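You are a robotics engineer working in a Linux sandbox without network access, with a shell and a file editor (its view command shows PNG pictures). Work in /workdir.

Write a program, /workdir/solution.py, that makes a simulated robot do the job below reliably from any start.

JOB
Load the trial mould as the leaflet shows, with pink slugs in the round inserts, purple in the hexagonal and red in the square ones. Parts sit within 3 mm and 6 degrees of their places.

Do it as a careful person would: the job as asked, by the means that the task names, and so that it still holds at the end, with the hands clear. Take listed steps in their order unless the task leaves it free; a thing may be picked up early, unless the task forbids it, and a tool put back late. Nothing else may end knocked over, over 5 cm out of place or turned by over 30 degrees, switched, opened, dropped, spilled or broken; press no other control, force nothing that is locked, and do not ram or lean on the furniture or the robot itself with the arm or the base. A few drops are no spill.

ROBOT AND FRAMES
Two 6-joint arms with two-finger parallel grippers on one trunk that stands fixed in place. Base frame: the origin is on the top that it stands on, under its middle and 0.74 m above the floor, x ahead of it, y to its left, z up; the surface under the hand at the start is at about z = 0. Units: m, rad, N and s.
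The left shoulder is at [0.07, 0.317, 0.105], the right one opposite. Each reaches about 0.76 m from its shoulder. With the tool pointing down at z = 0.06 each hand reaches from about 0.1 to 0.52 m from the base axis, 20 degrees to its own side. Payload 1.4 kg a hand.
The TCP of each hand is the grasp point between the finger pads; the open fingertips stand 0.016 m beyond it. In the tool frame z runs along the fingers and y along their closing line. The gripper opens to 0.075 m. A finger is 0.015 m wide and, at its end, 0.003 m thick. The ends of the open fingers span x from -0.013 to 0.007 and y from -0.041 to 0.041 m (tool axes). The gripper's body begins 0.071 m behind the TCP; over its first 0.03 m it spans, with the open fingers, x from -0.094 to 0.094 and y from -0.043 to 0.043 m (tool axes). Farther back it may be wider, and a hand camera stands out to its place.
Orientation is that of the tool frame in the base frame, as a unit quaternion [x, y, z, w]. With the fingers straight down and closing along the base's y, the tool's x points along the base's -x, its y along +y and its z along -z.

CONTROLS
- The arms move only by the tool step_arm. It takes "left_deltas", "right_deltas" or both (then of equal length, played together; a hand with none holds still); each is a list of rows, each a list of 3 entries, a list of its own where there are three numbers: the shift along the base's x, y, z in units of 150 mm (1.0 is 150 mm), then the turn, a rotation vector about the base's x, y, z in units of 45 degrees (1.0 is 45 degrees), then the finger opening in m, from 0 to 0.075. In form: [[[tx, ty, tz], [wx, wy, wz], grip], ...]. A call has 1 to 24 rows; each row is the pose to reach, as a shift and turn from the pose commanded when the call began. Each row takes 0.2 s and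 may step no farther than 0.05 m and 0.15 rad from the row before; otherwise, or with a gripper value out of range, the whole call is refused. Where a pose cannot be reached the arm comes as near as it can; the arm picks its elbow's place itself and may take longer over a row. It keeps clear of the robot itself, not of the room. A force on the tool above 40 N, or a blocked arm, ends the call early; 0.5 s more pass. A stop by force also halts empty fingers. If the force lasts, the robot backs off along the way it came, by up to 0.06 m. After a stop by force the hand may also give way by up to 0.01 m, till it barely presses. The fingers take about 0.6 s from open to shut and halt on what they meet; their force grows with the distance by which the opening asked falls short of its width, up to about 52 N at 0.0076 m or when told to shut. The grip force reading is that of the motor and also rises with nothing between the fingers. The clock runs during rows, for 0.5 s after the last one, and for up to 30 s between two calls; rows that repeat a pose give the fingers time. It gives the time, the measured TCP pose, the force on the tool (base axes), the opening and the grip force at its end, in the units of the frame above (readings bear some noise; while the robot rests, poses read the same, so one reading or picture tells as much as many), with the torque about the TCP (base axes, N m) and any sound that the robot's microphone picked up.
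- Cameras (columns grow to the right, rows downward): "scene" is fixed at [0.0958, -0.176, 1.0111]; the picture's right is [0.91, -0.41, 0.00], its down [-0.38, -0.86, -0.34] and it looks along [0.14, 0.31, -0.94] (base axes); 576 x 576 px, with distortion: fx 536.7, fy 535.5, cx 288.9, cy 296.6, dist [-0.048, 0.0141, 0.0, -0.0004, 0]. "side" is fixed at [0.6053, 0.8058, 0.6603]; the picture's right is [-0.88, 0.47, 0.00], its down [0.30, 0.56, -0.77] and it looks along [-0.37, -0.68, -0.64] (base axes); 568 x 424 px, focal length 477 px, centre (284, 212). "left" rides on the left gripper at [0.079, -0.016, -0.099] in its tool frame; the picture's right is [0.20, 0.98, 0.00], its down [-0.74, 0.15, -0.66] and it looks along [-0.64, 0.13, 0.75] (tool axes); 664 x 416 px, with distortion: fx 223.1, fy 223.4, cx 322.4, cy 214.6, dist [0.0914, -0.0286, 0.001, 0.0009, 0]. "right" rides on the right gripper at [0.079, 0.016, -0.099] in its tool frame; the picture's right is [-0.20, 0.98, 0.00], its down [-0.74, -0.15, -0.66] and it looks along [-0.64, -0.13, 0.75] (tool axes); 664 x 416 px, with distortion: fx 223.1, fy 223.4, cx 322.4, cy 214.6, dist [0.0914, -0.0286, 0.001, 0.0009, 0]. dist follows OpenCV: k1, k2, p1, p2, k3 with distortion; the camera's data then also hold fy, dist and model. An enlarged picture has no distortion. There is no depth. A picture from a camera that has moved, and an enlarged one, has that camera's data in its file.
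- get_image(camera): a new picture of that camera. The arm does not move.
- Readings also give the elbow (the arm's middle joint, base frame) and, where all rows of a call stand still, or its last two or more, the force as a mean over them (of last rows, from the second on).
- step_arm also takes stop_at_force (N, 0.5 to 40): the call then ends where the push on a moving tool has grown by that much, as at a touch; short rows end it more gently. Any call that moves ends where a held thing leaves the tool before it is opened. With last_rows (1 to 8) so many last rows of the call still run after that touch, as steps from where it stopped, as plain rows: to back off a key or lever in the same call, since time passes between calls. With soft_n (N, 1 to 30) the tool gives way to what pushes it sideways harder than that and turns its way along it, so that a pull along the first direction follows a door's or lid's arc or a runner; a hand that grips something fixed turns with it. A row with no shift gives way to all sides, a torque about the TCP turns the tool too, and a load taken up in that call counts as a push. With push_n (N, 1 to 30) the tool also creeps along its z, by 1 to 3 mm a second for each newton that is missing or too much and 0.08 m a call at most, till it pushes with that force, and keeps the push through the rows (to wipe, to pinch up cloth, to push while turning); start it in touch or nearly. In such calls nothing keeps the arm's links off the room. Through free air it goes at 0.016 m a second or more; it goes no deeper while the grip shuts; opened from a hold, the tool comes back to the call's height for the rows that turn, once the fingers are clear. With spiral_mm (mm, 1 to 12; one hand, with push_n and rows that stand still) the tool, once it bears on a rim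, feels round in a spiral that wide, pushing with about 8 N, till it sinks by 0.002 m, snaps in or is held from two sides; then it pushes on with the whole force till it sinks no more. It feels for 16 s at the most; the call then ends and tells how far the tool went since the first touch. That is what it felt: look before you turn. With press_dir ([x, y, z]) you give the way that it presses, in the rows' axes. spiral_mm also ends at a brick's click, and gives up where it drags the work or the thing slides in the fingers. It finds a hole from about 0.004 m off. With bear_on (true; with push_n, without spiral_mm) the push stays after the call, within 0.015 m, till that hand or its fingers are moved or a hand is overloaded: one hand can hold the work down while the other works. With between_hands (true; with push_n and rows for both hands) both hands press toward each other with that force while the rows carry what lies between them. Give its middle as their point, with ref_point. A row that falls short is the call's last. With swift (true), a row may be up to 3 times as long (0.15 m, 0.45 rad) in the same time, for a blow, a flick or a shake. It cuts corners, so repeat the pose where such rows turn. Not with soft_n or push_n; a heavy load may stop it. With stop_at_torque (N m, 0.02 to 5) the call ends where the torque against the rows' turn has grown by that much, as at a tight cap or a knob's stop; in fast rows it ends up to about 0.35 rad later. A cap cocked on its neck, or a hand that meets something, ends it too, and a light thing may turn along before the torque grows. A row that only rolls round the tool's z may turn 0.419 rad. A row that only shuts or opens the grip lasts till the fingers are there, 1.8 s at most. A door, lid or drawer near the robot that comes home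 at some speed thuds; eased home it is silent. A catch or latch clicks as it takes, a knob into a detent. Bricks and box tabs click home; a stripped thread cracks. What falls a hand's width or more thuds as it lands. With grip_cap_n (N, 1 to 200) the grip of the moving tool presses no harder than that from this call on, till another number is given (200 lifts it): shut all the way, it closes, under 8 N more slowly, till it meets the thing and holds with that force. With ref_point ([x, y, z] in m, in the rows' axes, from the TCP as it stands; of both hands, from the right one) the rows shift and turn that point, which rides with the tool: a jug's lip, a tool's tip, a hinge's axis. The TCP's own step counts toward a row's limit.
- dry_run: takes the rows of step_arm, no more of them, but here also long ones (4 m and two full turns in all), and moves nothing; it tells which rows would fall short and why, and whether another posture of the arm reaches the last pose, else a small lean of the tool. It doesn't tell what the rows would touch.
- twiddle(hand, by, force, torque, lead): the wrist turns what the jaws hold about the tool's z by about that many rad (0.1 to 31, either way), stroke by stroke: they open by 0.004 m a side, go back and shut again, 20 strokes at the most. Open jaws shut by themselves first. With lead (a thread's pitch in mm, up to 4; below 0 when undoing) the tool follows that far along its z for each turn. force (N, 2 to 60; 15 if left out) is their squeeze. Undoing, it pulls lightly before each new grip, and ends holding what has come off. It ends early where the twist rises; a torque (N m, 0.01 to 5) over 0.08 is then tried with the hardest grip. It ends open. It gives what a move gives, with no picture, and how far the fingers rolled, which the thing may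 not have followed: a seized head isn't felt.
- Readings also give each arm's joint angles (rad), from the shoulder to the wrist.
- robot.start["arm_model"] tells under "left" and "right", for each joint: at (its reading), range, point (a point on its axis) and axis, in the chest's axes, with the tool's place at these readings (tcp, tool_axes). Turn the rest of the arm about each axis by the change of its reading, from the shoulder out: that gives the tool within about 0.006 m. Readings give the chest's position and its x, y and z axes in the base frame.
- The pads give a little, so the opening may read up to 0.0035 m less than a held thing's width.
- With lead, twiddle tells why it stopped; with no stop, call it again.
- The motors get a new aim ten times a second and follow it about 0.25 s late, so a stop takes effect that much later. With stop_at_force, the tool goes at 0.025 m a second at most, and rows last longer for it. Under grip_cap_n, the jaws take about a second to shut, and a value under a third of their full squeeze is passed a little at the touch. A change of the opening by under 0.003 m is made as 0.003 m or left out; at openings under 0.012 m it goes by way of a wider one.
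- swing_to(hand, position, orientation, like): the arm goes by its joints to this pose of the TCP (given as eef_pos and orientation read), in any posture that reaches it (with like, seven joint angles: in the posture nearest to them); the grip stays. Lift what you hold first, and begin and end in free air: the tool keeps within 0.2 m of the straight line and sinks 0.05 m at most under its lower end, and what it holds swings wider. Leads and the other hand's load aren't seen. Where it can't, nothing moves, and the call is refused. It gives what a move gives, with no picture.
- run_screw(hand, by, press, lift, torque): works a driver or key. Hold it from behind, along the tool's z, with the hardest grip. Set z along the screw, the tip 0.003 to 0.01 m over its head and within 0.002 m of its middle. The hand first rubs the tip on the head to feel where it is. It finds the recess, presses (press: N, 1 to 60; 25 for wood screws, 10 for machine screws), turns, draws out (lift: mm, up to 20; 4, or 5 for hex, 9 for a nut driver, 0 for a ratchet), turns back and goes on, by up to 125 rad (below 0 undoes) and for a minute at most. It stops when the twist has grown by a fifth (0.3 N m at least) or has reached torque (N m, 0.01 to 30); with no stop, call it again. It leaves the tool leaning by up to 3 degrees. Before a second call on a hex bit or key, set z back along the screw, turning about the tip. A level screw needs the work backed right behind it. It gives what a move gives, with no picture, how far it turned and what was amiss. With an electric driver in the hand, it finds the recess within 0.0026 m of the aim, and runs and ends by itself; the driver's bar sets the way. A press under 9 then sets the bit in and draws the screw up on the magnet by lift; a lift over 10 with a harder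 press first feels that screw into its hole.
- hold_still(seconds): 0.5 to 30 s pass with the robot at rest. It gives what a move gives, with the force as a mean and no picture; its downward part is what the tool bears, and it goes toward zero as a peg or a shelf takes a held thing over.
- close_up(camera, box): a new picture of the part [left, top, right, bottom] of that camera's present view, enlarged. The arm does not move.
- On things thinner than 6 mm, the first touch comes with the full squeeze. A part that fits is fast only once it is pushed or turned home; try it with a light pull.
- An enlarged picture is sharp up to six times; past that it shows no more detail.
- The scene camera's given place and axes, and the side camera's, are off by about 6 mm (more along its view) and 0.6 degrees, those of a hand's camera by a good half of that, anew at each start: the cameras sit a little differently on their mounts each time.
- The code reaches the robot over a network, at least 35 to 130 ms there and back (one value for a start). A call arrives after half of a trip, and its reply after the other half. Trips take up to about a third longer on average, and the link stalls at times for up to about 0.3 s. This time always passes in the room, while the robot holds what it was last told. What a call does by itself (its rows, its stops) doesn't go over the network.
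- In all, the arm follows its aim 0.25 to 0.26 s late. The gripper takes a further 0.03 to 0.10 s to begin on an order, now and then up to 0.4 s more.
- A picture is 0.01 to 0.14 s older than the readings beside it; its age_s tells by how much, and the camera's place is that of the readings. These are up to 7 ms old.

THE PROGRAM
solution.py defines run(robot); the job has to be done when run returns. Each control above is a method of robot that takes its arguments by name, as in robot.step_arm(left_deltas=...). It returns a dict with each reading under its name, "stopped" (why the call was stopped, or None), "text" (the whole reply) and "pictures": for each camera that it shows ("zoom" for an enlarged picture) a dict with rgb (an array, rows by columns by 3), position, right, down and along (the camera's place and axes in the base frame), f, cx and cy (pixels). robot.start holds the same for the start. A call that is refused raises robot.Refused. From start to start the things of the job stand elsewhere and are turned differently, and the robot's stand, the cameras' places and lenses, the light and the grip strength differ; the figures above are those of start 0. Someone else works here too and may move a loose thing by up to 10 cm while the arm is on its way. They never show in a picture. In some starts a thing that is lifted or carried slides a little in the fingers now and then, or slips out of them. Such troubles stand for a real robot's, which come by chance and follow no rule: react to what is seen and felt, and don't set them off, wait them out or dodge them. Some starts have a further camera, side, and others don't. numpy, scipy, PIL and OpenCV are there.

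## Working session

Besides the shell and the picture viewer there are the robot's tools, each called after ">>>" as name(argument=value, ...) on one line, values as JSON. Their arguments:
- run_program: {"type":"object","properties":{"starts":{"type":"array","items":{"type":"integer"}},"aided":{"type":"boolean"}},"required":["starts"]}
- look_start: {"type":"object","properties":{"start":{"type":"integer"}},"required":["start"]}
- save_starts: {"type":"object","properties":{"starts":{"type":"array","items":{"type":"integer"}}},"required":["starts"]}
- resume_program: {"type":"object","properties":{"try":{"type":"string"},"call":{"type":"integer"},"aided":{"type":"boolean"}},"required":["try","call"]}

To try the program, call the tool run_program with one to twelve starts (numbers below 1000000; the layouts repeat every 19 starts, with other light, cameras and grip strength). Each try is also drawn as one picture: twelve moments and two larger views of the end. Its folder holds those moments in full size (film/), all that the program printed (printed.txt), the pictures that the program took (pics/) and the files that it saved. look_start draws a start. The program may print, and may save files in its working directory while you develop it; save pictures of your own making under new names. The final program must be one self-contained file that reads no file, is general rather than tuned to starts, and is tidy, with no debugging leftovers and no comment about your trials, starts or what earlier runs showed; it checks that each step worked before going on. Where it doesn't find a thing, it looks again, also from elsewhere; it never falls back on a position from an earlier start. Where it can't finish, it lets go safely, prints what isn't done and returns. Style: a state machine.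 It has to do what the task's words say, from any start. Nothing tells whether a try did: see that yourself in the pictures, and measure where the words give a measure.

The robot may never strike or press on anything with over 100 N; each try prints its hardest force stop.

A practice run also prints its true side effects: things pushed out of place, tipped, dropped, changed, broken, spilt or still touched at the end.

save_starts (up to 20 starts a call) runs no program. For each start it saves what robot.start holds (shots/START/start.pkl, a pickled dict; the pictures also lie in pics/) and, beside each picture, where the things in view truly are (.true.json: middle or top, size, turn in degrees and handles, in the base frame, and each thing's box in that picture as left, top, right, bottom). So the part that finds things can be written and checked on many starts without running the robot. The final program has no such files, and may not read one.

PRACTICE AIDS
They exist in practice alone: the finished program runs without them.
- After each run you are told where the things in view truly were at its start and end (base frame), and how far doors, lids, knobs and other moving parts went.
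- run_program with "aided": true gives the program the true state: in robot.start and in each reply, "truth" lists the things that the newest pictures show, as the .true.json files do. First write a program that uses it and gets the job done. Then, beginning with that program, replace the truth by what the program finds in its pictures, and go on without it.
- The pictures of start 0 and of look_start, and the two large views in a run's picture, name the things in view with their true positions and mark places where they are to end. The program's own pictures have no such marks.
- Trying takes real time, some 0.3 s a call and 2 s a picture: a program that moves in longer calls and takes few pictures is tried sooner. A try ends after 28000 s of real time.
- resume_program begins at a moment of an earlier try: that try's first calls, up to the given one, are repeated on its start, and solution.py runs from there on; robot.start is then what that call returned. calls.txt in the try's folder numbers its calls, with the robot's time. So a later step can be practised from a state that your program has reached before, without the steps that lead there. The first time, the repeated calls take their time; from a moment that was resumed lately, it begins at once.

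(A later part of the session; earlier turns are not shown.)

```bash
cd /workdir; sed -n 1,290p dev/src/j_loader.py
```

```text
# ---------------------------------------------------------------------------- the job

class Setback(Exception):
    """A step did not work."""


class State(Enum):
    FIND_MOULD = auto()
    CALIBRATE = auto()
    SURVEY = auto()
    SEARCH = auto()
    CHOOSE = auto()
    PICK = auto()
    CARRY = auto()
    ALIGN = auto()
    INSERT = auto()
    SET_DOWN = auto()
    CHECK = auto()
    RECOVER = auto()
    REVIEW = auto()
    GIVE_UP = auto()
    FINISH = auto()
    DONE = auto()


class Loader:
    """The state machine.  Each state is the method of its name, which returns the next state."""

    PATIENCE = 14       # setbacks in a row
    # Views of the mould for the calibration: height, swivel and tilt.
    CALIBRATION_VIEWS = [(0.15, 0, 0), (0.12, 50, 0), (0.11, 80, 20), (0.11, 0, 0), (0.12, -50, 0), (0.11, -80, 20), (0.11, 0, 10)]
    # Views of one place: how much farther out, azimuth and swivel.
    CLOSE_VIEWS = [(0, 0, 0), (0, 0, 45), (0, 0, -45), (0.1, 0, 0), (0.08, 25, 0), (0.08, -25, 0),
                   (-0.06, 25, 0), (-0.06, -25, 0), (-0.06, 20, 95), (-0.06, -20, -95)]
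    # Views of the bench: radius, azimuth and tilt.
    SURVEY_VIEWS = [(0.145, 0, 0), (0.145, -30, 0), (0.145, -60, 0), (0.3, -50, 18), (0.3, -17, 18), (0.3, 17, 18),
                    (0.3, 50, 18), (0.145, 60, 0), (0.145, 30, 0)]
    # The surveys in turn: how deep they go, their swivel, and how they shift those views.
    SURVEYS = [(0, 0, 0, 0, 0), (1, 0, 0.03, 14, 0), (2, 70, 0, 0, 0), (1, 0, 0.08, -7, 5), (2, -70, 0, 0, 0), (2, 0, 0.04, 22, 0)]

    def __init__(self, robot):
        self.robot = robot
        self.hand = self.bench = self.planner = None
        self.part = None        # the thing being handled
        self.grip = None        # the tool's planned pose in the part's frame
        self.hold = None        # the part's pose in the tool frame, while it is held
        self.target = None      # the part as it will be once it is seated
        self.setbacks = 0       # since a part was last seated
        self.searches = self.mishaps = self.stalls = 0      # since a part was last taken
        self.charted = self.reviewed = False

    def run(self):
        state = State.FIND_MOULD
        while state is not State.DONE:
            closing = state in (State.GIVE_UP, State.FINISH)
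            try:
                state = getattr(self, state.name.lower())()
            except (Setback, self.robot.Refused) as trouble:
                print(f"{state.name}: {trouble}")
                self.setbacks += 1
                state = {State.GIVE_UP: State.FINISH, State.FINISH: State.DONE}.get(state, State.RECOVER)
            if self.setbacks > self.PATIENCE and not closing:
                state = State.GIVE_UP

    @property
    def step(self):
        """The kinds of the first step that is not complete."""
        return next((step for step in STEPS if any(self.bench.free_seats(kind) for kind in step)), [])

    # ------------------------------------------------------------------------ moving

    @property
    def load(self):
        return None if self.hold is None else apply(self.hold, self.part.kind.shape.probes)

    @property
    def lookout(self):
        """A height for the hand that also clears a part which has come to lie on the others."""
        return min(self.bench.top() + 52 * MM, 0.165)

    def holding(self):
        return open_for(self.part.kind, -6) < self.hand.width < open_for(self.part.kind, 6, self.grip)

    def follow(self, path, pace, **options):
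        stopped = self.hand.follow(path, pace, **options)
        if self.hold is not None and not self.holding():
            raise Setback(f"the {self.part.kind.name} has left the fingers")
        return stopped

    def move(self, path, pace=35 * MM, **options):
        if stopped := self.follow(path, pace, **options):
            raise Setback(f"the arm stopped: {stopped}")

    def rise(self, least=0.0):
        """Lift the hand, straight up and gently at first, until it is clear of everything."""
        tool = self.hand.tool
        goal = self.planner.lifted(raised(tool, max(least, 0)), self.load)
        if goal[2, 3] - tool[2, 3] > 5 * MM:
            steps = [raised(tool, step) for step in np.array([5, 12, 22]) * MM if step < goal[2, 3] - tool[2, 3]]
            self.move([*steps, goal], 22 * MM)

    def travel(self, goal, opening=Hand.WIDE):
        """Go to a pose, or to above it where it is low; empty fingers take an opening on the way."""
        self.rise()
        if self.hold is None:
            self.hand.opening = opening
        self.move(self.planner.route(goal, opening if self.hold is None else self.hand.width, self.load)[1:])

    def tour(self, stations):
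        """Yield a view from each of some stations that the hand can safely get to."""
        for station in stations:
            roomy = not self.charted or self.planner.cost(station[None], Hand.WIDE, self.load)[0] < 2.5
            if roomy and self.planner.feasible(station, Hand.WIDE, self.load):
                self.travel(station)
                yield self.hand.look()

    def stations_over(self, point):
        """Yield stations with a good view of a point."""
        for farther, aside, swivel in self.CLOSE_VIEWS:
            radius = np.clip(length(point[:2] - self.bench.foot[:2]) - 0.02 + farther, 0.15 if self.hold is None else 0.21, 0.36)
            yield self.hand.station(radius, self.hand.azimuth(point) + aside * DEG, self.lookout,
                                    swivel * DEG, max(radius - 0.25, 0) * 3)

    def miss(self, goal):
        """How far the fingertips and the load are from where a tool pose would have them; height counts less."""
        points = np.vstack([PAD] if self.hold is None else [PAD, self.load])
        error = apply(goal, points) - apply(self.hand.tool, points)
        return length(error * (1, 1, 0.3)).max()

    def approach(self, goal, tolerance):
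        """Steer to a pose close over something; returns whether the hand was near it already."""
        goal = self.hand.attainable(goal)
        if self.miss(goal) > 3 * tolerance:
            self.move([goal], 5 * MM, stop_at_force=25)
            return False
        for _ in range(3):
            if self.miss(goal) > tolerance:
                self.move([goal], 5 * MM)
        return True

    def lower(self, goal, force=8):
        """Go down to a pose until the hand meets something; returns the height that is left."""
        for _ in range(3):
            stopped = self.follow([goal], 3 * MM, stop_at_force=force)
            left = self.hand.tool[2, 3] - goal[2, 3]
            if stopped or left < 2 * MM:
                break
        return left

    def release(self, extra):
        self.hand.set_fingers(min(self.hand.width + extra * MM, Hand.WIDE))
        self.hold = None
        self.rise(40 * MM)

    def put_down(self):
        """Set the held part on a free spot, as upright as the arm allows."""
        goal = self.planner.place(self.part.kind, self.hold, self.planner.restings)
        if goal is None:
            raise Setback(f"there is no place to set the {self.part.kind.name} down")
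        self.travel(goal)
        self.approach(raised(goal, 14 * MM), 3 * MM)
        self.lower(raised(goal, -8 * MM), 7)
        self.part = Thing(self.part.kind, self.hand.tool @ self.hold)
        self.release(14)

    # ------------------------------------------------------------------------ looking

    def blocks(self, but=None):
        held = [] if self.hold is None else placed(self.part.kind.shape.blocks, self.hand.tool @ self.hold)
        return self.bench.blocks(but) + held

    def close_view(self, kind, where):
        if kind.large:
            return self.hand.look()
        return self.hand.zoom(apply(where, kind.shape.middle), kind.shape.height / 2 + 20 * MM)

    def sight(self, thing, views, sigma):
        """A large thing's pose in some views if it is about where it was, else None."""
        fit = locate(views, self.bench.shape_of(thing), [thing.where], sigma, self.blocks(thing))
        note("sight", thing.kind.name, fit, thing.where, 0)
        return fit if fit.quality > min(0.3 + fit.seen, 0.5) and fit.seen > 0.03 else None

    def recognise(self, view, kind, guesses, sigma, bar=0.6):
        """A thing that is near one of some guesses, or None."""
        known = self.bench.one(kind) if kind.large else None
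        fit = locate([view], self.bench.shape_of(known) if known else kind.shape, guesses, sigma, self.blocks(known))
        share = view.share(kind, fit.where, self.blocks(known))
        note("recognise", kind.name, fit, None, share)
        if fit.quality < bar or fit.seen < (0.55 if kind.large else 0.45) or share < 0.3:
            return None
        echoes = 0 if kind in SLUGS else self.bench.echoes(view, kind, fit.where)
        note("echoes", echoes)
        if fit.quality - echoes < 0.45:
            return None
        thing = replace(self.bench.settled(kind, fit.where), merit=fit.merit, sure=fit.quality > 0.74)
        return None if self.charted and thing.heights[0] < -15 * MM else thing

    def spot(self, view, kind, sigma, level, height=0.0, tilts=((0, 0),)):
        """The best match anywhere in a view for a large thing with its face at some level, or None."""
        found = []
        for lead in leads(view, kind, 3, level):
            if length(lead[:3, 3] - view.eye) < 0.5 and (not self.charted or self.bench.carries(lead[:3, 3])):
                guesses = [levelled(lead, height) @ pose(rotation=about(2, (half + yaw) * DEG) @ turn((x * DEG, y * DEG, 0)))
                           for half in range(0, 360 // kind.shape.symmetry, 180) for yaw in (-4, 0, 4) for x, y in tilts]
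                found.append(self.recognise(view, kind, guesses, sigma))
        return max(filter(None, found), key=lambda thing: thing.merit, default=None)

    def find_large(self, view, kind, depth):
        """Look for a large thing on the bench top and, at depth 2, flat or askew on top of others."""
        askew = [(x, y) for x in range(-30, 31, 10) for y in range(-16, 17, 8)]
        rests = [(0.0, [(0, 0)]), (0.065, [(0, 0)]), (0.045, askew), (0.02, askew)]
        for height, tilts in rests if depth == 2 else rests[:1]:
            sigma = spread(8, 10, 4, 3) if depth == 2 else spread(6, 1.5, 0.7, 2)
            if thing := self.spot(view, kind, sigma, height + kind.patch[2] * MM, height, tilts):
                self.bench.add(thing)
                if thing.sure:
                    break

    def find_small(self, view, kind, depth, near=None):
        """Look for parts that stand (depth 0), that may have fallen (1) or that may lean in any way (2)."""
        bench, points = self.bench, leads(view, kind, 14)
        if depth and kind.colour == "steel":
            points += leads(view, kind, 6, contrast=True)
        points = [lead[:3, 3] for lead in points]
        if near is not None:
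            near = np.r_[near[:2], bench.support(near) + 12 * MM]
            points = sorted((point for point in [near, *points] if length(point - near) < 0.15), key=lambda point: length(point - near))
        for point in points:
            if (not bench.wanted(kind) or not 0.05 < length(point - bench.foot) < 0.68
                    or point is not near and bench.explains(view, point, kind.colour if depth else None)):
                continue
            level = depth if bench.carries(point) else 0
            if guesses := bench.guesses(view, kind, point, ((0,), (0, *kind.leans), ANY_LEAN)[level]):
                close = self.hand.zoom(point, kind.shape.height / 2 + 25 * MM)
                thing = self.recognise(close, kind, guesses, spread(7, 7, 9, 9) if level == 2 else spread(6, 2, 0.7, 7), (0.6, 0.64, 0.66)[level])
                if thing and (not level or bench.carries(thing.middle)):
                    bench.add(thing)

    def measure_hold(self, view):
        kind, tool = self.part.kind, self.hand.tool
        fit = track([view], kind, kind.pinched, tool @ self.hold, spread(2, 2, 3, 3), self.bench.blocks(), 0.6 if kind.large else 0.72)
        note("hold", kind.name, fit, tool @ self.hold, 0)
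        if fit.quality < 0.5:
            raise Setback(f"the {kind.name} cannot be made out in the fingers")
        self.hold = inverse(tool) @ fit.where

    def learn(self, view, rough=False):
        """Add a view of the mould to the calibration."""
        mould, calibration = self.bench.one(MOULD), self.hand.calibration
        guesses = [mould.where @ flat_pose(0, 0, 0, yaw * DEG) for yaw in ((-6, 0, 6) if rough else (0,))]
        fit = locate([view], MOULD.shape, guesses, spread(15, 6, 4, 3) if rough else spread(4, 3, 1, 1), tries=2000)
        note("learn", "mould", fit, mould.where, 0)
        if fit.quality > 0.55 and fit.seen > 0.5:
            calibration.add_sighting(self.hand.reading, view.camera, fit)
            mould.move(calibration.solve(mould.where))

    def inspect(self, view, part):
        """Whether a part is in its seat, as seen from here; None if that cannot be told."""
        kind, blocks = part.kind, self.blocks(part)
        outline = Outline(view, kind.shape, part.where, blocks)
        if outline.weights.sum() < 0.35 * outline.whole:
            return None
        close = view if kind.large else self.close_view(kind, part.where)
        fit = locate([close], kind.shape, [part.where], spread(1.5, 1.5, 2, 2), blocks)
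        share = close.share(kind, fit.where, blocks)
        note("inspect", kind.name, fit, part.where, share)
        clear, coloured = fit.quality > 0.62, share > 0.25
        if clear and part.is_at(fit.where):
            return coloured or None
        return None if coloured and not clear and fit.quality > 0.5 else False

    # ------------------------------------------------------------------------ states

    def find_mould(self):
        """Choose the arm that has the mould before it."""
        picture = self.robot.start["pictures"]["scene"]
        hints = leads(View(picture, camera_pose(picture)), MOULD, 1)
        for side in ("left", "right") if hints and hints[0][1, 3] > 0 else ("right", "left"):
            self.hand = Hand(self.robot, side)
            self.bench = Bench(self.hand.linkage.foot)
            self.planner = Planner(self.hand, self.bench)
            self.move([raised(self.hand.tool, max(0.16 - self.hand.tool[2, 3], 0))])
            for view in self.tour(self.hand.station(radius, azimuth * DEG, 0.16)
                                  for radius, azimuth in ((0.145, 0), (0.145, 25), (0.145, -25), (0.22, 0))):
                if mould := self.spot(view, MOULD, spread(10, 8, 4, 3), MOULD.shape.height):
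                    self.bench.add(mould)
                    self.bench.level()
                    return State.CALIBRATE
        raise Setback("the mould is not to be seen")
```

```bash
cd /workdir; sed -n 291,600p dev/src/j_loader.py
```

```text
    def calibrate(self):
        """Look at the mould and the fingers from several sides, and correct the arm's model by them."""
        hand, calibration = self.hand, self.hand.calibration
        azimuth = hand.azimuth(self.bench.one(MOULD).middle)
        for view in self.tour(hand.station(0.21, azimuth, height, swivel * DEG, tilt * DEG)
                              for height, swivel, tilt in self.CALIBRATION_VIEWS):
            fingers = locate([View(view.picture, view.camera, placed([PALM], hand.tool))],
                             Shape([finger(1, hand.width), finger(-1, hand.width)]), [hand.tool], spread(3.5, 3.5, 0.35, 0.35))
            if fingers.quality > 0.7:
                calibration.add_fingers(view.camera, fingers)
            self.learn(view, rough=len(calibration.sightings) < 3)
        if len(calibration.sightings) < 6:
            raise Setback("the views of the mould do not agree")
        return State.SURVEY

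    def survey(self):
        """Look over the whole bench; each time from other places, and for more ways in which a part may lie."""
        hand, bench = self.hand, self.bench
        depth, swivel, *shift = self.SURVEYS[self.searches // 2]
        bench.doubt()
        for view in self.tour(hand.station(radius, azimuth * DEG, 0.16, swivel * DEG, tilt * DEG)
                              for radius, azimuth, tilt in np.add(self.SURVEY_VIEWS, shift)):
            if not self.charted:
                self.learn(view)
                view = hand.view(view.picture)
            for kind in KINDS[1:]:
                if kind.large and (bench.free_seats(kind) or not kind.seats):
                    self.find_large(view, kind, depth if kind in self.step else 0)
                elif not kind.large and bench.wanted(kind):
                    self.find_small(view, kind, depth if kind in self.step else 0)
            bench.chart(view)
        self.charted = True
        return State.CHOOSE

    def search(self):
        """Look closely round the place where the last part went missing."""
        kind, point = self.part.kind, self.part.middle
        for view in self.tour(self.stations_over(point)):
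            if kind.large:
                self.find_large(view, kind, 2)
            else:
                self.find_small(view, kind, 2, point)
            if not self.bench.wanted(kind):
                break
        return State.CHOOSE

    def choose(self):
        """Take the next part of the present step: one that lies on the mould, or else the farthest."""
        bench, step, mould = self.bench, self.step, self.bench.one(MOULD)
        bench.level()
        if any(map(bench.missing, step)):
            self.searches += 1
            if self.searches % 2 and self.part and self.part.kind in step and bench.missing(self.part.kind):
                return State.SEARCH
            self.searches += self.searches % 2
            return State.SURVEY if self.searches // 2 < len(self.SURVEYS) else State.GIVE_UP
        loose = [thing for thing in bench.all(*step) if not thing.host]
        if step in ([LID], []) and not self.reviewed and not any(mould.covers(lid.middle, 60 * MM) for lid in loose):
            return State.REVIEW
        if not step:
            return State.FINISH
        for self.part in sorted(loose, key=lambda thing: (not mould.covers(thing.middle), -length(thing.middle - bench.foot))):
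            if self.plan_grip():
                return State.PICK
        bench.forget(*loose)
        raise Setback("the fingers cannot get at any of the parts")

    def plan_grip(self):
        """Plan a grip that seats the part, or else one that sets it down in a better way or place."""
        part, planner = self.part, self.planner
        sunk = self.bench.support(part.middle) - part.heights[0]
        if part.fallen and 0 < sunk < 10 * MM:      # seen from afar, it may seem to lie too low
            part.move(raised(part.where, sunk))
        slants = [(0, 0)] if part.kind.large else [(0, 0), (25, 0), (0, 15), (0, 30), (25, 25), (90, 0), (50, 0)]
        for placings, slant in [(planner.seatings, (0, 0)), *((planner.restings, slant) for slant in slants)]:
            if plan := planner.grip(part, grips(part.kind, part.fallen, *slant), placings):
                twin, self.grip = plan
                part.move(part.where @ twin)
                note("plan", placings.__name__, str(slant), np.degrees(np.arccos(-self.grip[2, 2])), np.degrees(np.arccos(-(self.part.where @ self.grip)[2, 2])))
                return True
        return False

    def pick(self):
        """Steer the open fingers round the part by sight, close them and lift."""
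        part, kind, hand = self.part, self.part.kind, self.hand
        self.travel(part.where @ self.grip, open_for(kind, 14, self.grip))
        for attempt in range(6):
            view = self.close_view(kind, part.where)
            sure = 1.0 if (part.fallen or kind in INSERTS) and not attempt else 0.6 if kind.large else 0.72
            fit = track([view], kind, kind.shape, part.where, spread(4, 3, 1, 4), self.blocks(part), sure)
            share = view.share(kind, fit.where, self.blocks(part))
            note("pick", kind.name, fit, part.where, share)
            if fit.quality < 0.55 or share < (0.5 if kind in SLUGS else 0.2):
                raise Setback(f"the {kind.name} is not where it was")
            if (found := self.bench.settled(kind, fit.where)).host:
                self.bench.forget(part)
                self.bench.add(found)
                return State.CHOOSE
            change = step_between(part.where, fit.where, kind.shape.middle)
            part.move(fit.where)
            tool = part.where @ self.grip
            if length(change[:3]) > 15 * MM or length(change[3:]) > 10 * DEG or not self.hand.reaches(tool):
                if not self.plan_grip():
                    raise Setback(f"the fingers cannot get at the {kind.name}")
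                self.travel(part.where @ self.grip, open_for(kind, 14, self.grip))
                continue
            rise = part.heights[1] + 15 * MM - apply(tool, PAD)[2]
            if self.approach(raised(tool, rise), 1.2 * MM):
                break
        else:
            raise Setback(f"the hand does not come to rest over the {kind.name}")
        if self.lower(tool) > 3 * MM and self.lower(tool, 11) > 6 * MM:
            raise Setback(f"the fingers met something above the {kind.name}")
        hand.set_fingers(0.0, grip_cap_n=kind.squeeze)
        note("grip", kind.name, hand.width)
        if not self.holding():
            raise Setback(f"the fingers missed the {kind.name}")
        self.hold = inverse(hand.tool) @ part.where
        self.searches = self.mishaps = self.stalls = 0
        self.bench.forget(part)
        self.rise()
        return State.CARRY

    def carry(self):
        """Measure the part in the fingers and take it over a free seat."""
        kind, bench = self.part.kind, self.bench
        if self.mishaps > 2 or kind is LID and not self.reviewed:
            return State.SET_DOWN
        self.measure_hold(self.close_view(kind, self.hand.tool @ self.hold))
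        goal = self.planner.place(kind, self.hold, self.planner.seatings) if bench.free_seats(kind) else None
        if goal is None:
            return State.SET_DOWN
        targets = [replace(part, local=part.local @ twin) for part in bench.vacancies(kind) for twin in kind.twins]
        self.target = min(targets, key=lambda target: np.linalg.norm(target.where - goal @ self.hold))
        self.travel(goal)
        return State.ALIGN

    def goals(self):
        """The tool's poses with the part seated and where it is let go; after a stall, a little off in a new direction."""
        kind, aside = self.part.kind, min(self.stalls, 1) * MM * about(2, 2.4 * self.stalls)[0]
        seated = shifted(self.target.where @ inverse(self.hold), aside)
        return seated, letting_go(kind, seated, self.bench.seat_pose(kind, self.target.seat))

    def align(self):
        """Steer the part over its seat, with both in the same picture."""
        kind, hand, host = self.part.kind, self.hand, self.target.host
        for _ in range(8):
            views = [hand.look()]
            if not kind.large:
                views.append(hand.zoom(apply(hand.tool @ self.hold, kind.shape.middle) - kind.shape.middle, 45 * MM))
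            self.measure_hold(views[-1])
            self.bench.level()
            fit = self.sight(host, views, spread(3, 0.7, 0.1, 1.5) if kind.large else spread(3, 1.5, 0.4, 1.5))
            if fit is None:
                raise Setback(f"the {host.kind.name} is not where it was")
            host.move(fit.where)
            seated, low = self.goals()
            if np.isinf(self.planner.cost(raised(low[None], 3 * MM), hand.width)[0]):
                raise Setback(f"the {kind.name} has slid in the fingers")
            hover = raised(seated, (kind.entry + 5) * MM)
            note("miss", self.miss(hover) / MM)
            if self.approach(hover, (1.2 if kind.large else 0.8) * MM):
                return State.INSERT
        raise Setback(f"the {kind.name} does not come to rest over its seat")

    def insert(self):
        """Lower the part by touch, and let go once it is well in; where it catches, ease off, correct and try again."""
        kind, (seated, low) = self.part.kind, self.goals()
        goal = raised(low, -1 * MM)
        for _ in range(5):
            left = self.lower(goal)
            note("left", left / MM, self.miss(raised(goal, left)) / MM, (goal[2, 3] - seated[2, 3]) / MM)
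            if self.hand.tool[2, 3] - seated[2, 3] < (kind.entry - 6) * MM:
                break
            self.move([raised(goal, left + 2 * MM)], 5 * MM)
        else:
            self.stalls += 1
            self.move([raised(seated, (kind.entry + 5) * MM)], 5 * MM)
            if self.stalls % 3 == 0:
                raise Setback(f"the {kind.name} does not go in")
            return State.ALIGN
        if left > 3 * MM and not kind.give:
            left = self.lower(raised(self.hand.tool, -left), 14)
            note("left2", left / MM)
        self.part = replace(self.target, local=kind.seats[self.target.seat])
        self.release(9)
        return State.CHECK

    def set_down(self):
        """Put a part on the bench that cannot be seated the way it is held."""
        self.setbacks += 1
        self.put_down()
        return State.CHECK

    def check(self):
        """See where the part has come to rest."""
        part, kind = self.part, self.part.kind
        fit = track([self.close_view(kind, part.where)], kind, kind.shape, part.where, spread(2, 2, 3, 3), self.blocks(),
                    1.0 if not part.host else 0.6 if kind.large else 0.72)
        note("check", kind.name, fit, part.where, 0)
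        found = replace(self.bench.settled(kind, fit.where), merit=fit.merit)
        if fit.quality > (0.55 if found.host else 0.65):
            self.bench.add(found)
            if found.host:
                self.setbacks, self.reviewed = 0, False
                return State.CHOOSE
        if part.host:
            raise Setback(f"the {kind.name} is not in its place")
        return State.CHOOSE

    def recover(self):
        """Back off upward, with the fingers open unless they hold their part."""
        if not self.charted:
            return State.FIND_MOULD
        self.mishaps, self.reviewed = self.mishaps + 1, False
        self.bench.forget(*(thing for thing in self.bench.things if thing is self.part and not thing.host))
        if self.hand.opening == 0 and (self.hold is None or not self.holding()):
            self.part, self.hold = Thing(self.part.kind, pose(self.hand.tool[:3, 3])), None
            self.hand.set_fingers(open_for(self.part.kind, 14, self.grip))
        self.rise(self.lookout - self.hand.tool[2, 3])
        if self.step == [LID]:      # the lid may hide the mould
            return State.CHOOSE if self.hold is None else State.CARRY
        return State.REVIEW

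    def review(self):
        """Find the mould again, and see which of the seats so far hold their parts."""
        bench, mould = self.bench, self.bench.one(MOULD)
        votes, looks = {part: [] for part in bench.exposed() + bench.vacancies(*self.step)}, 0
        for view in self.tour(self.stations_over(mould.middle)):
            fit = self.sight(mould, [view], spread(3, 1.5, 0.7, 1.5))
            level = max(thing.base + thing.kind.patch[2] * MM for thing in bench.all(MOULD, LID) if thing is mould or thing.host)
            found = fit if fit and fit.seen > 0.3 else self.spot(view, MOULD, spread(8, 1.5, 0.7, 2), level)
            if not found or abs(found.where[2, 3]) > 6 * MM:
                continue
            mould.move(found.where)
            for part, opinions in votes.items():
                if True not in opinions:
                    opinions.append(self.inspect(view, part))
            looks += 1
            if looks == 3 or all(True in opinions or opinions.count(False) > 1 for opinions in votes.values()):
                break
        if not looks:
            raise Setback("the mould is not to be seen")
        for part, opinions in votes.items():
            if True in opinions and part not in bench.things:
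                bench.add(part)
            elif True not in opinions and opinions.count(False) > 1:
                bench.forget(part)
        self.reviewed = True
        return State.CHOOSE if self.hold is None else State.CARRY

    def give_up(self):
        """Set down whatever is still held."""
        if self.hold is not None and self.holding():
            self.put_down()
        self.hold = None
        return State.FINISH

    def finish(self):
        """Say what is left undone, and take the hand away from the mould."""
        for kind in (kind for step in STEPS for kind in step):
            if empty := len(self.bench.free_seats(kind)):
                print(f"Not done: {empty} x {kind.name}")
        if mould := self.bench.one(MOULD):
            azimuth = self.hand.azimuth(mould.middle)
            self.travel(self.hand.station(0.17, azimuth - np.copysign(65 * DEG, azimuth), 0.17))
        return State.DONE


def run(robot):
    Loader(robot).run()
```

```bash
cd /workdir; grep -v '^ *note(' dev/src/*.py | awk -F: '{l=$0; sub(/^[^:]*:/,"",l); if (length(l)>120) print length(l)": "$0}' | sed 's#dev/src/##' | cut -c1-200; cat dev/ed.py
```

```text
123: c_shapes.py:                add(start, end, below, above, CONCAVE if bend > 0 else CONVEX if self.creased and bend < -0.45 else SMOOTH)
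121: c_shapes.py:    profile = [(0, low), (half - lower, low), (half, low + lower), (half, high - upper), (half - upper, high), (0, high)]
124: d_parts.py:        return Shape([Loft(loft.rings * (1 - self.give, 1, 1)) for loft in self.shape.lofts], self.shape.symmetry, 1.5 * MM)
128: d_parts.py:                            + [hole(sides, half + 0.5, 1, 28, at) for _, sides, half, _, _, points in POCKETS for at in points],
124: d_parts.py:INSERTS = [Kind(f"{name} insert", Shape([bar(sides, half, 0, 28, (1.2, 0.6)), hole(ROUND, 10.2, 1.5, 28)], sides, 1.5 * MM),
122: d_parts.py:PIN = Kind("guide pin", Shape([lathe(ROUND, HALF_PIN + [(half, 57 - z) for half, z in HALF_PIN[::-1]])], ROUND, 1.5 * MM),
123: e_view.py:        leads.append((score.max() * outline.weights.sum(), nudged(guess, steps[0] @ own_axes(guess), shape.middle), guess))
126: f_kin.py:        covariance = np.linalg.inv(fit.information + np.eye(6)) + play.T @ play + np.diag(spread(0.15, 0.15, 0.05, 0.05) ** 2)
121: g_hand.py:            tools = pads @ pose(rotation=turn(-0.35 * excess * about(2, angles[..., 0])[..., 1])) @ inverse(pads) @ tools
122: g_hand.py:        half = np.clip(radius * whole.scale_at(point), whole.size[1] / 12, whole.size[1] / 2) * whole.size / whole.size[1]
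128: h_bench.py:GRID = np.dstack([*np.meshgrid(np.arange(-0.2, 0.85, CELL), np.arange(-0.95, 0.95, CELL), indexing="ij"), np.zeros((263, 475))])
138: h_bench.py:        return length(error[:2]) < 4 * MM and abs(error[2]) < 2.6 * MM and (abs(axis) if self.kind.reversible else axis) > np.cos(5 * DEG)
122: h_bench.py:        rotations = np.array([where[:3, :3] @ turn((x * DEG, y * DEG, 0)) for x in range(-21, 22, 7) for y in (-5, 0, 5)])
121: h_bench.py:        return thing.kind.shape.joined([(self.shape_of(part), part.local) for part in self.things if part.host is thing])
121: h_bench.py:        cells = np.clip(((points[..., :2] - GRID[0, 0, :2]) / CELL).round().astype(int), 0, np.array(GRID.shape[:2]) - 1)
121: h_bench.py:        return np.min([self.room_from_others(points * (1, 1, 0)), *(thing.distance(points) for thing in self.things)], 0)
122: h_bench.py:        points = points[(length(points - self.foot) > 0.17) & (length(points - self.foot) < 0.33) & (points[:, 0] > 0.12)]
123: i_plan.py:    span = kind.width * MM if grip is None or kind.large else np.ptp(grip[..., :3, 1] @ kind.shape.points.T, axis=-1).max()
123: i_plan.py:    return (length(tools[..., :3, 3] - tool[:3, 3]) < 20 * MM) & (length(tools[..., :3, :3] - tool[:3, :3]).max(-1) < 0.08)
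121: i_plan.py:        return np.min([plate, length(offset + 6 * MM * UP) - 0.048, length(offset - share[..., None] * axis) - 0.027], 0)
124: i_plan.py:        """Tool poses raised until the hand and its load pass over everything, neither too near the shoulder nor too far."""
135: i_plan.py:        cost[hopeful] += self.visit_cost(goals[hopeful], open_for(kind, 14), parts[hopeful]) + 10 * np.maximum(1 - room / 0.02, 0) ** 2
131: j_loader.py:    CALIBRATION_VIEWS = [(0.15, 0, 0), (0.12, 50, 0), (0.11, 80, 20), (0.11, 0, 0), (0.12, -50, 0), (0.11, -80, 20), (0.11, 0, 10)]
131: j_loader.py:    SURVEYS = [(0, 0, 0, 0, 0), (1, 0, 0.03, 14, 0), (2, 70, 0, 0, 0), (1, 0, 0.08, -7, 5), (2, -70, 0, 0, 0), (2, 0, 0.04, 22, 0)]
129: j_loader.py:            radius = np.clip(length(point[:2] - self.bench.foot[:2]) - 0.02 + farther, 0.15 if self.hold is None else 0.21, 0.36)
125: j_loader.py:                guesses = [levelled(lead, height) @ pose(rotation=about(2, (half + yaw) * DEG) @ turn((x * DEG, y * DEG, 0)))
121: j_loader.py:                           for half in range(0, 360 // kind.shape.symmetry, 180) for yaw in (-4, 0, 4) for x, y in tilts]
136: j_loader.py:            points = sorted((point for point in [near, *points] if length(point - near) < 0.15), key=lambda point: length(point - near))
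146: j_loader.py:                thing = self.recognise(close, kind, guesses, spread(7, 7, 9, 9) if level == 2 else spread(6, 2, 0.7, 7), (0.6, 0.64, 0.66)[level])
135: j_loader.py:        fit = track([view], kind, kind.pinched, tool @ self.hold, spread(2, 2, 3, 3), self.bench.blocks(), 0.6 if kind.large else 0.72)
127: j_loader.py:                             Shape([finger(1, hand.width), finger(-1, hand.width)]), [hand.tool], spread(3.5, 3.5, 0.35, 0.35))
127: j_loader.py:        for self.part in sorted(loose, key=lambda thing: (not mould.covers(thing.middle), -length(thing.middle - bench.foot))):
123: j_loader.py:        """The tool's poses with the part seated and where it is let go; after a stall, a little off in a new direction."""
121: j_loader.py:        fit = track([self.close_view(kind, part.where)], kind, kind.shape, part.where, spread(2, 2, 3, 3), self.blocks(),
129: j_loader.py:            level = max(thing.base + thing.kind.patch[2] * MM for thing in bench.all(MOULD, LID) if thing is mould or thing.host)
import glob
def sub(old,new,count=1):
    hits=[f for f in sorted(glob.glob('/workdir/dev/src/*.py')) if old in open(f).read()]
    assert len(hits)==1,(len(hits),old[:70])
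    s=open(hits[0]).read(); assert count==0 or s.count(old)==count,(s.count(old),old[:70])
    open(hits[0],'w').write(s.replace(old,new))
def between(a,b,new):
    hits=[f for f in sorted(glob.glob('/workdir/dev/src/*.py')) if a in open(f).read()]
    assert len(hits)==1,(len(hits),a)
    s=open(hits[0]).read(); i=s.index(a); j=s.index(b,i+len(a))
    open(hits[0],'w').write(s[:i]+new+s[j:])
```

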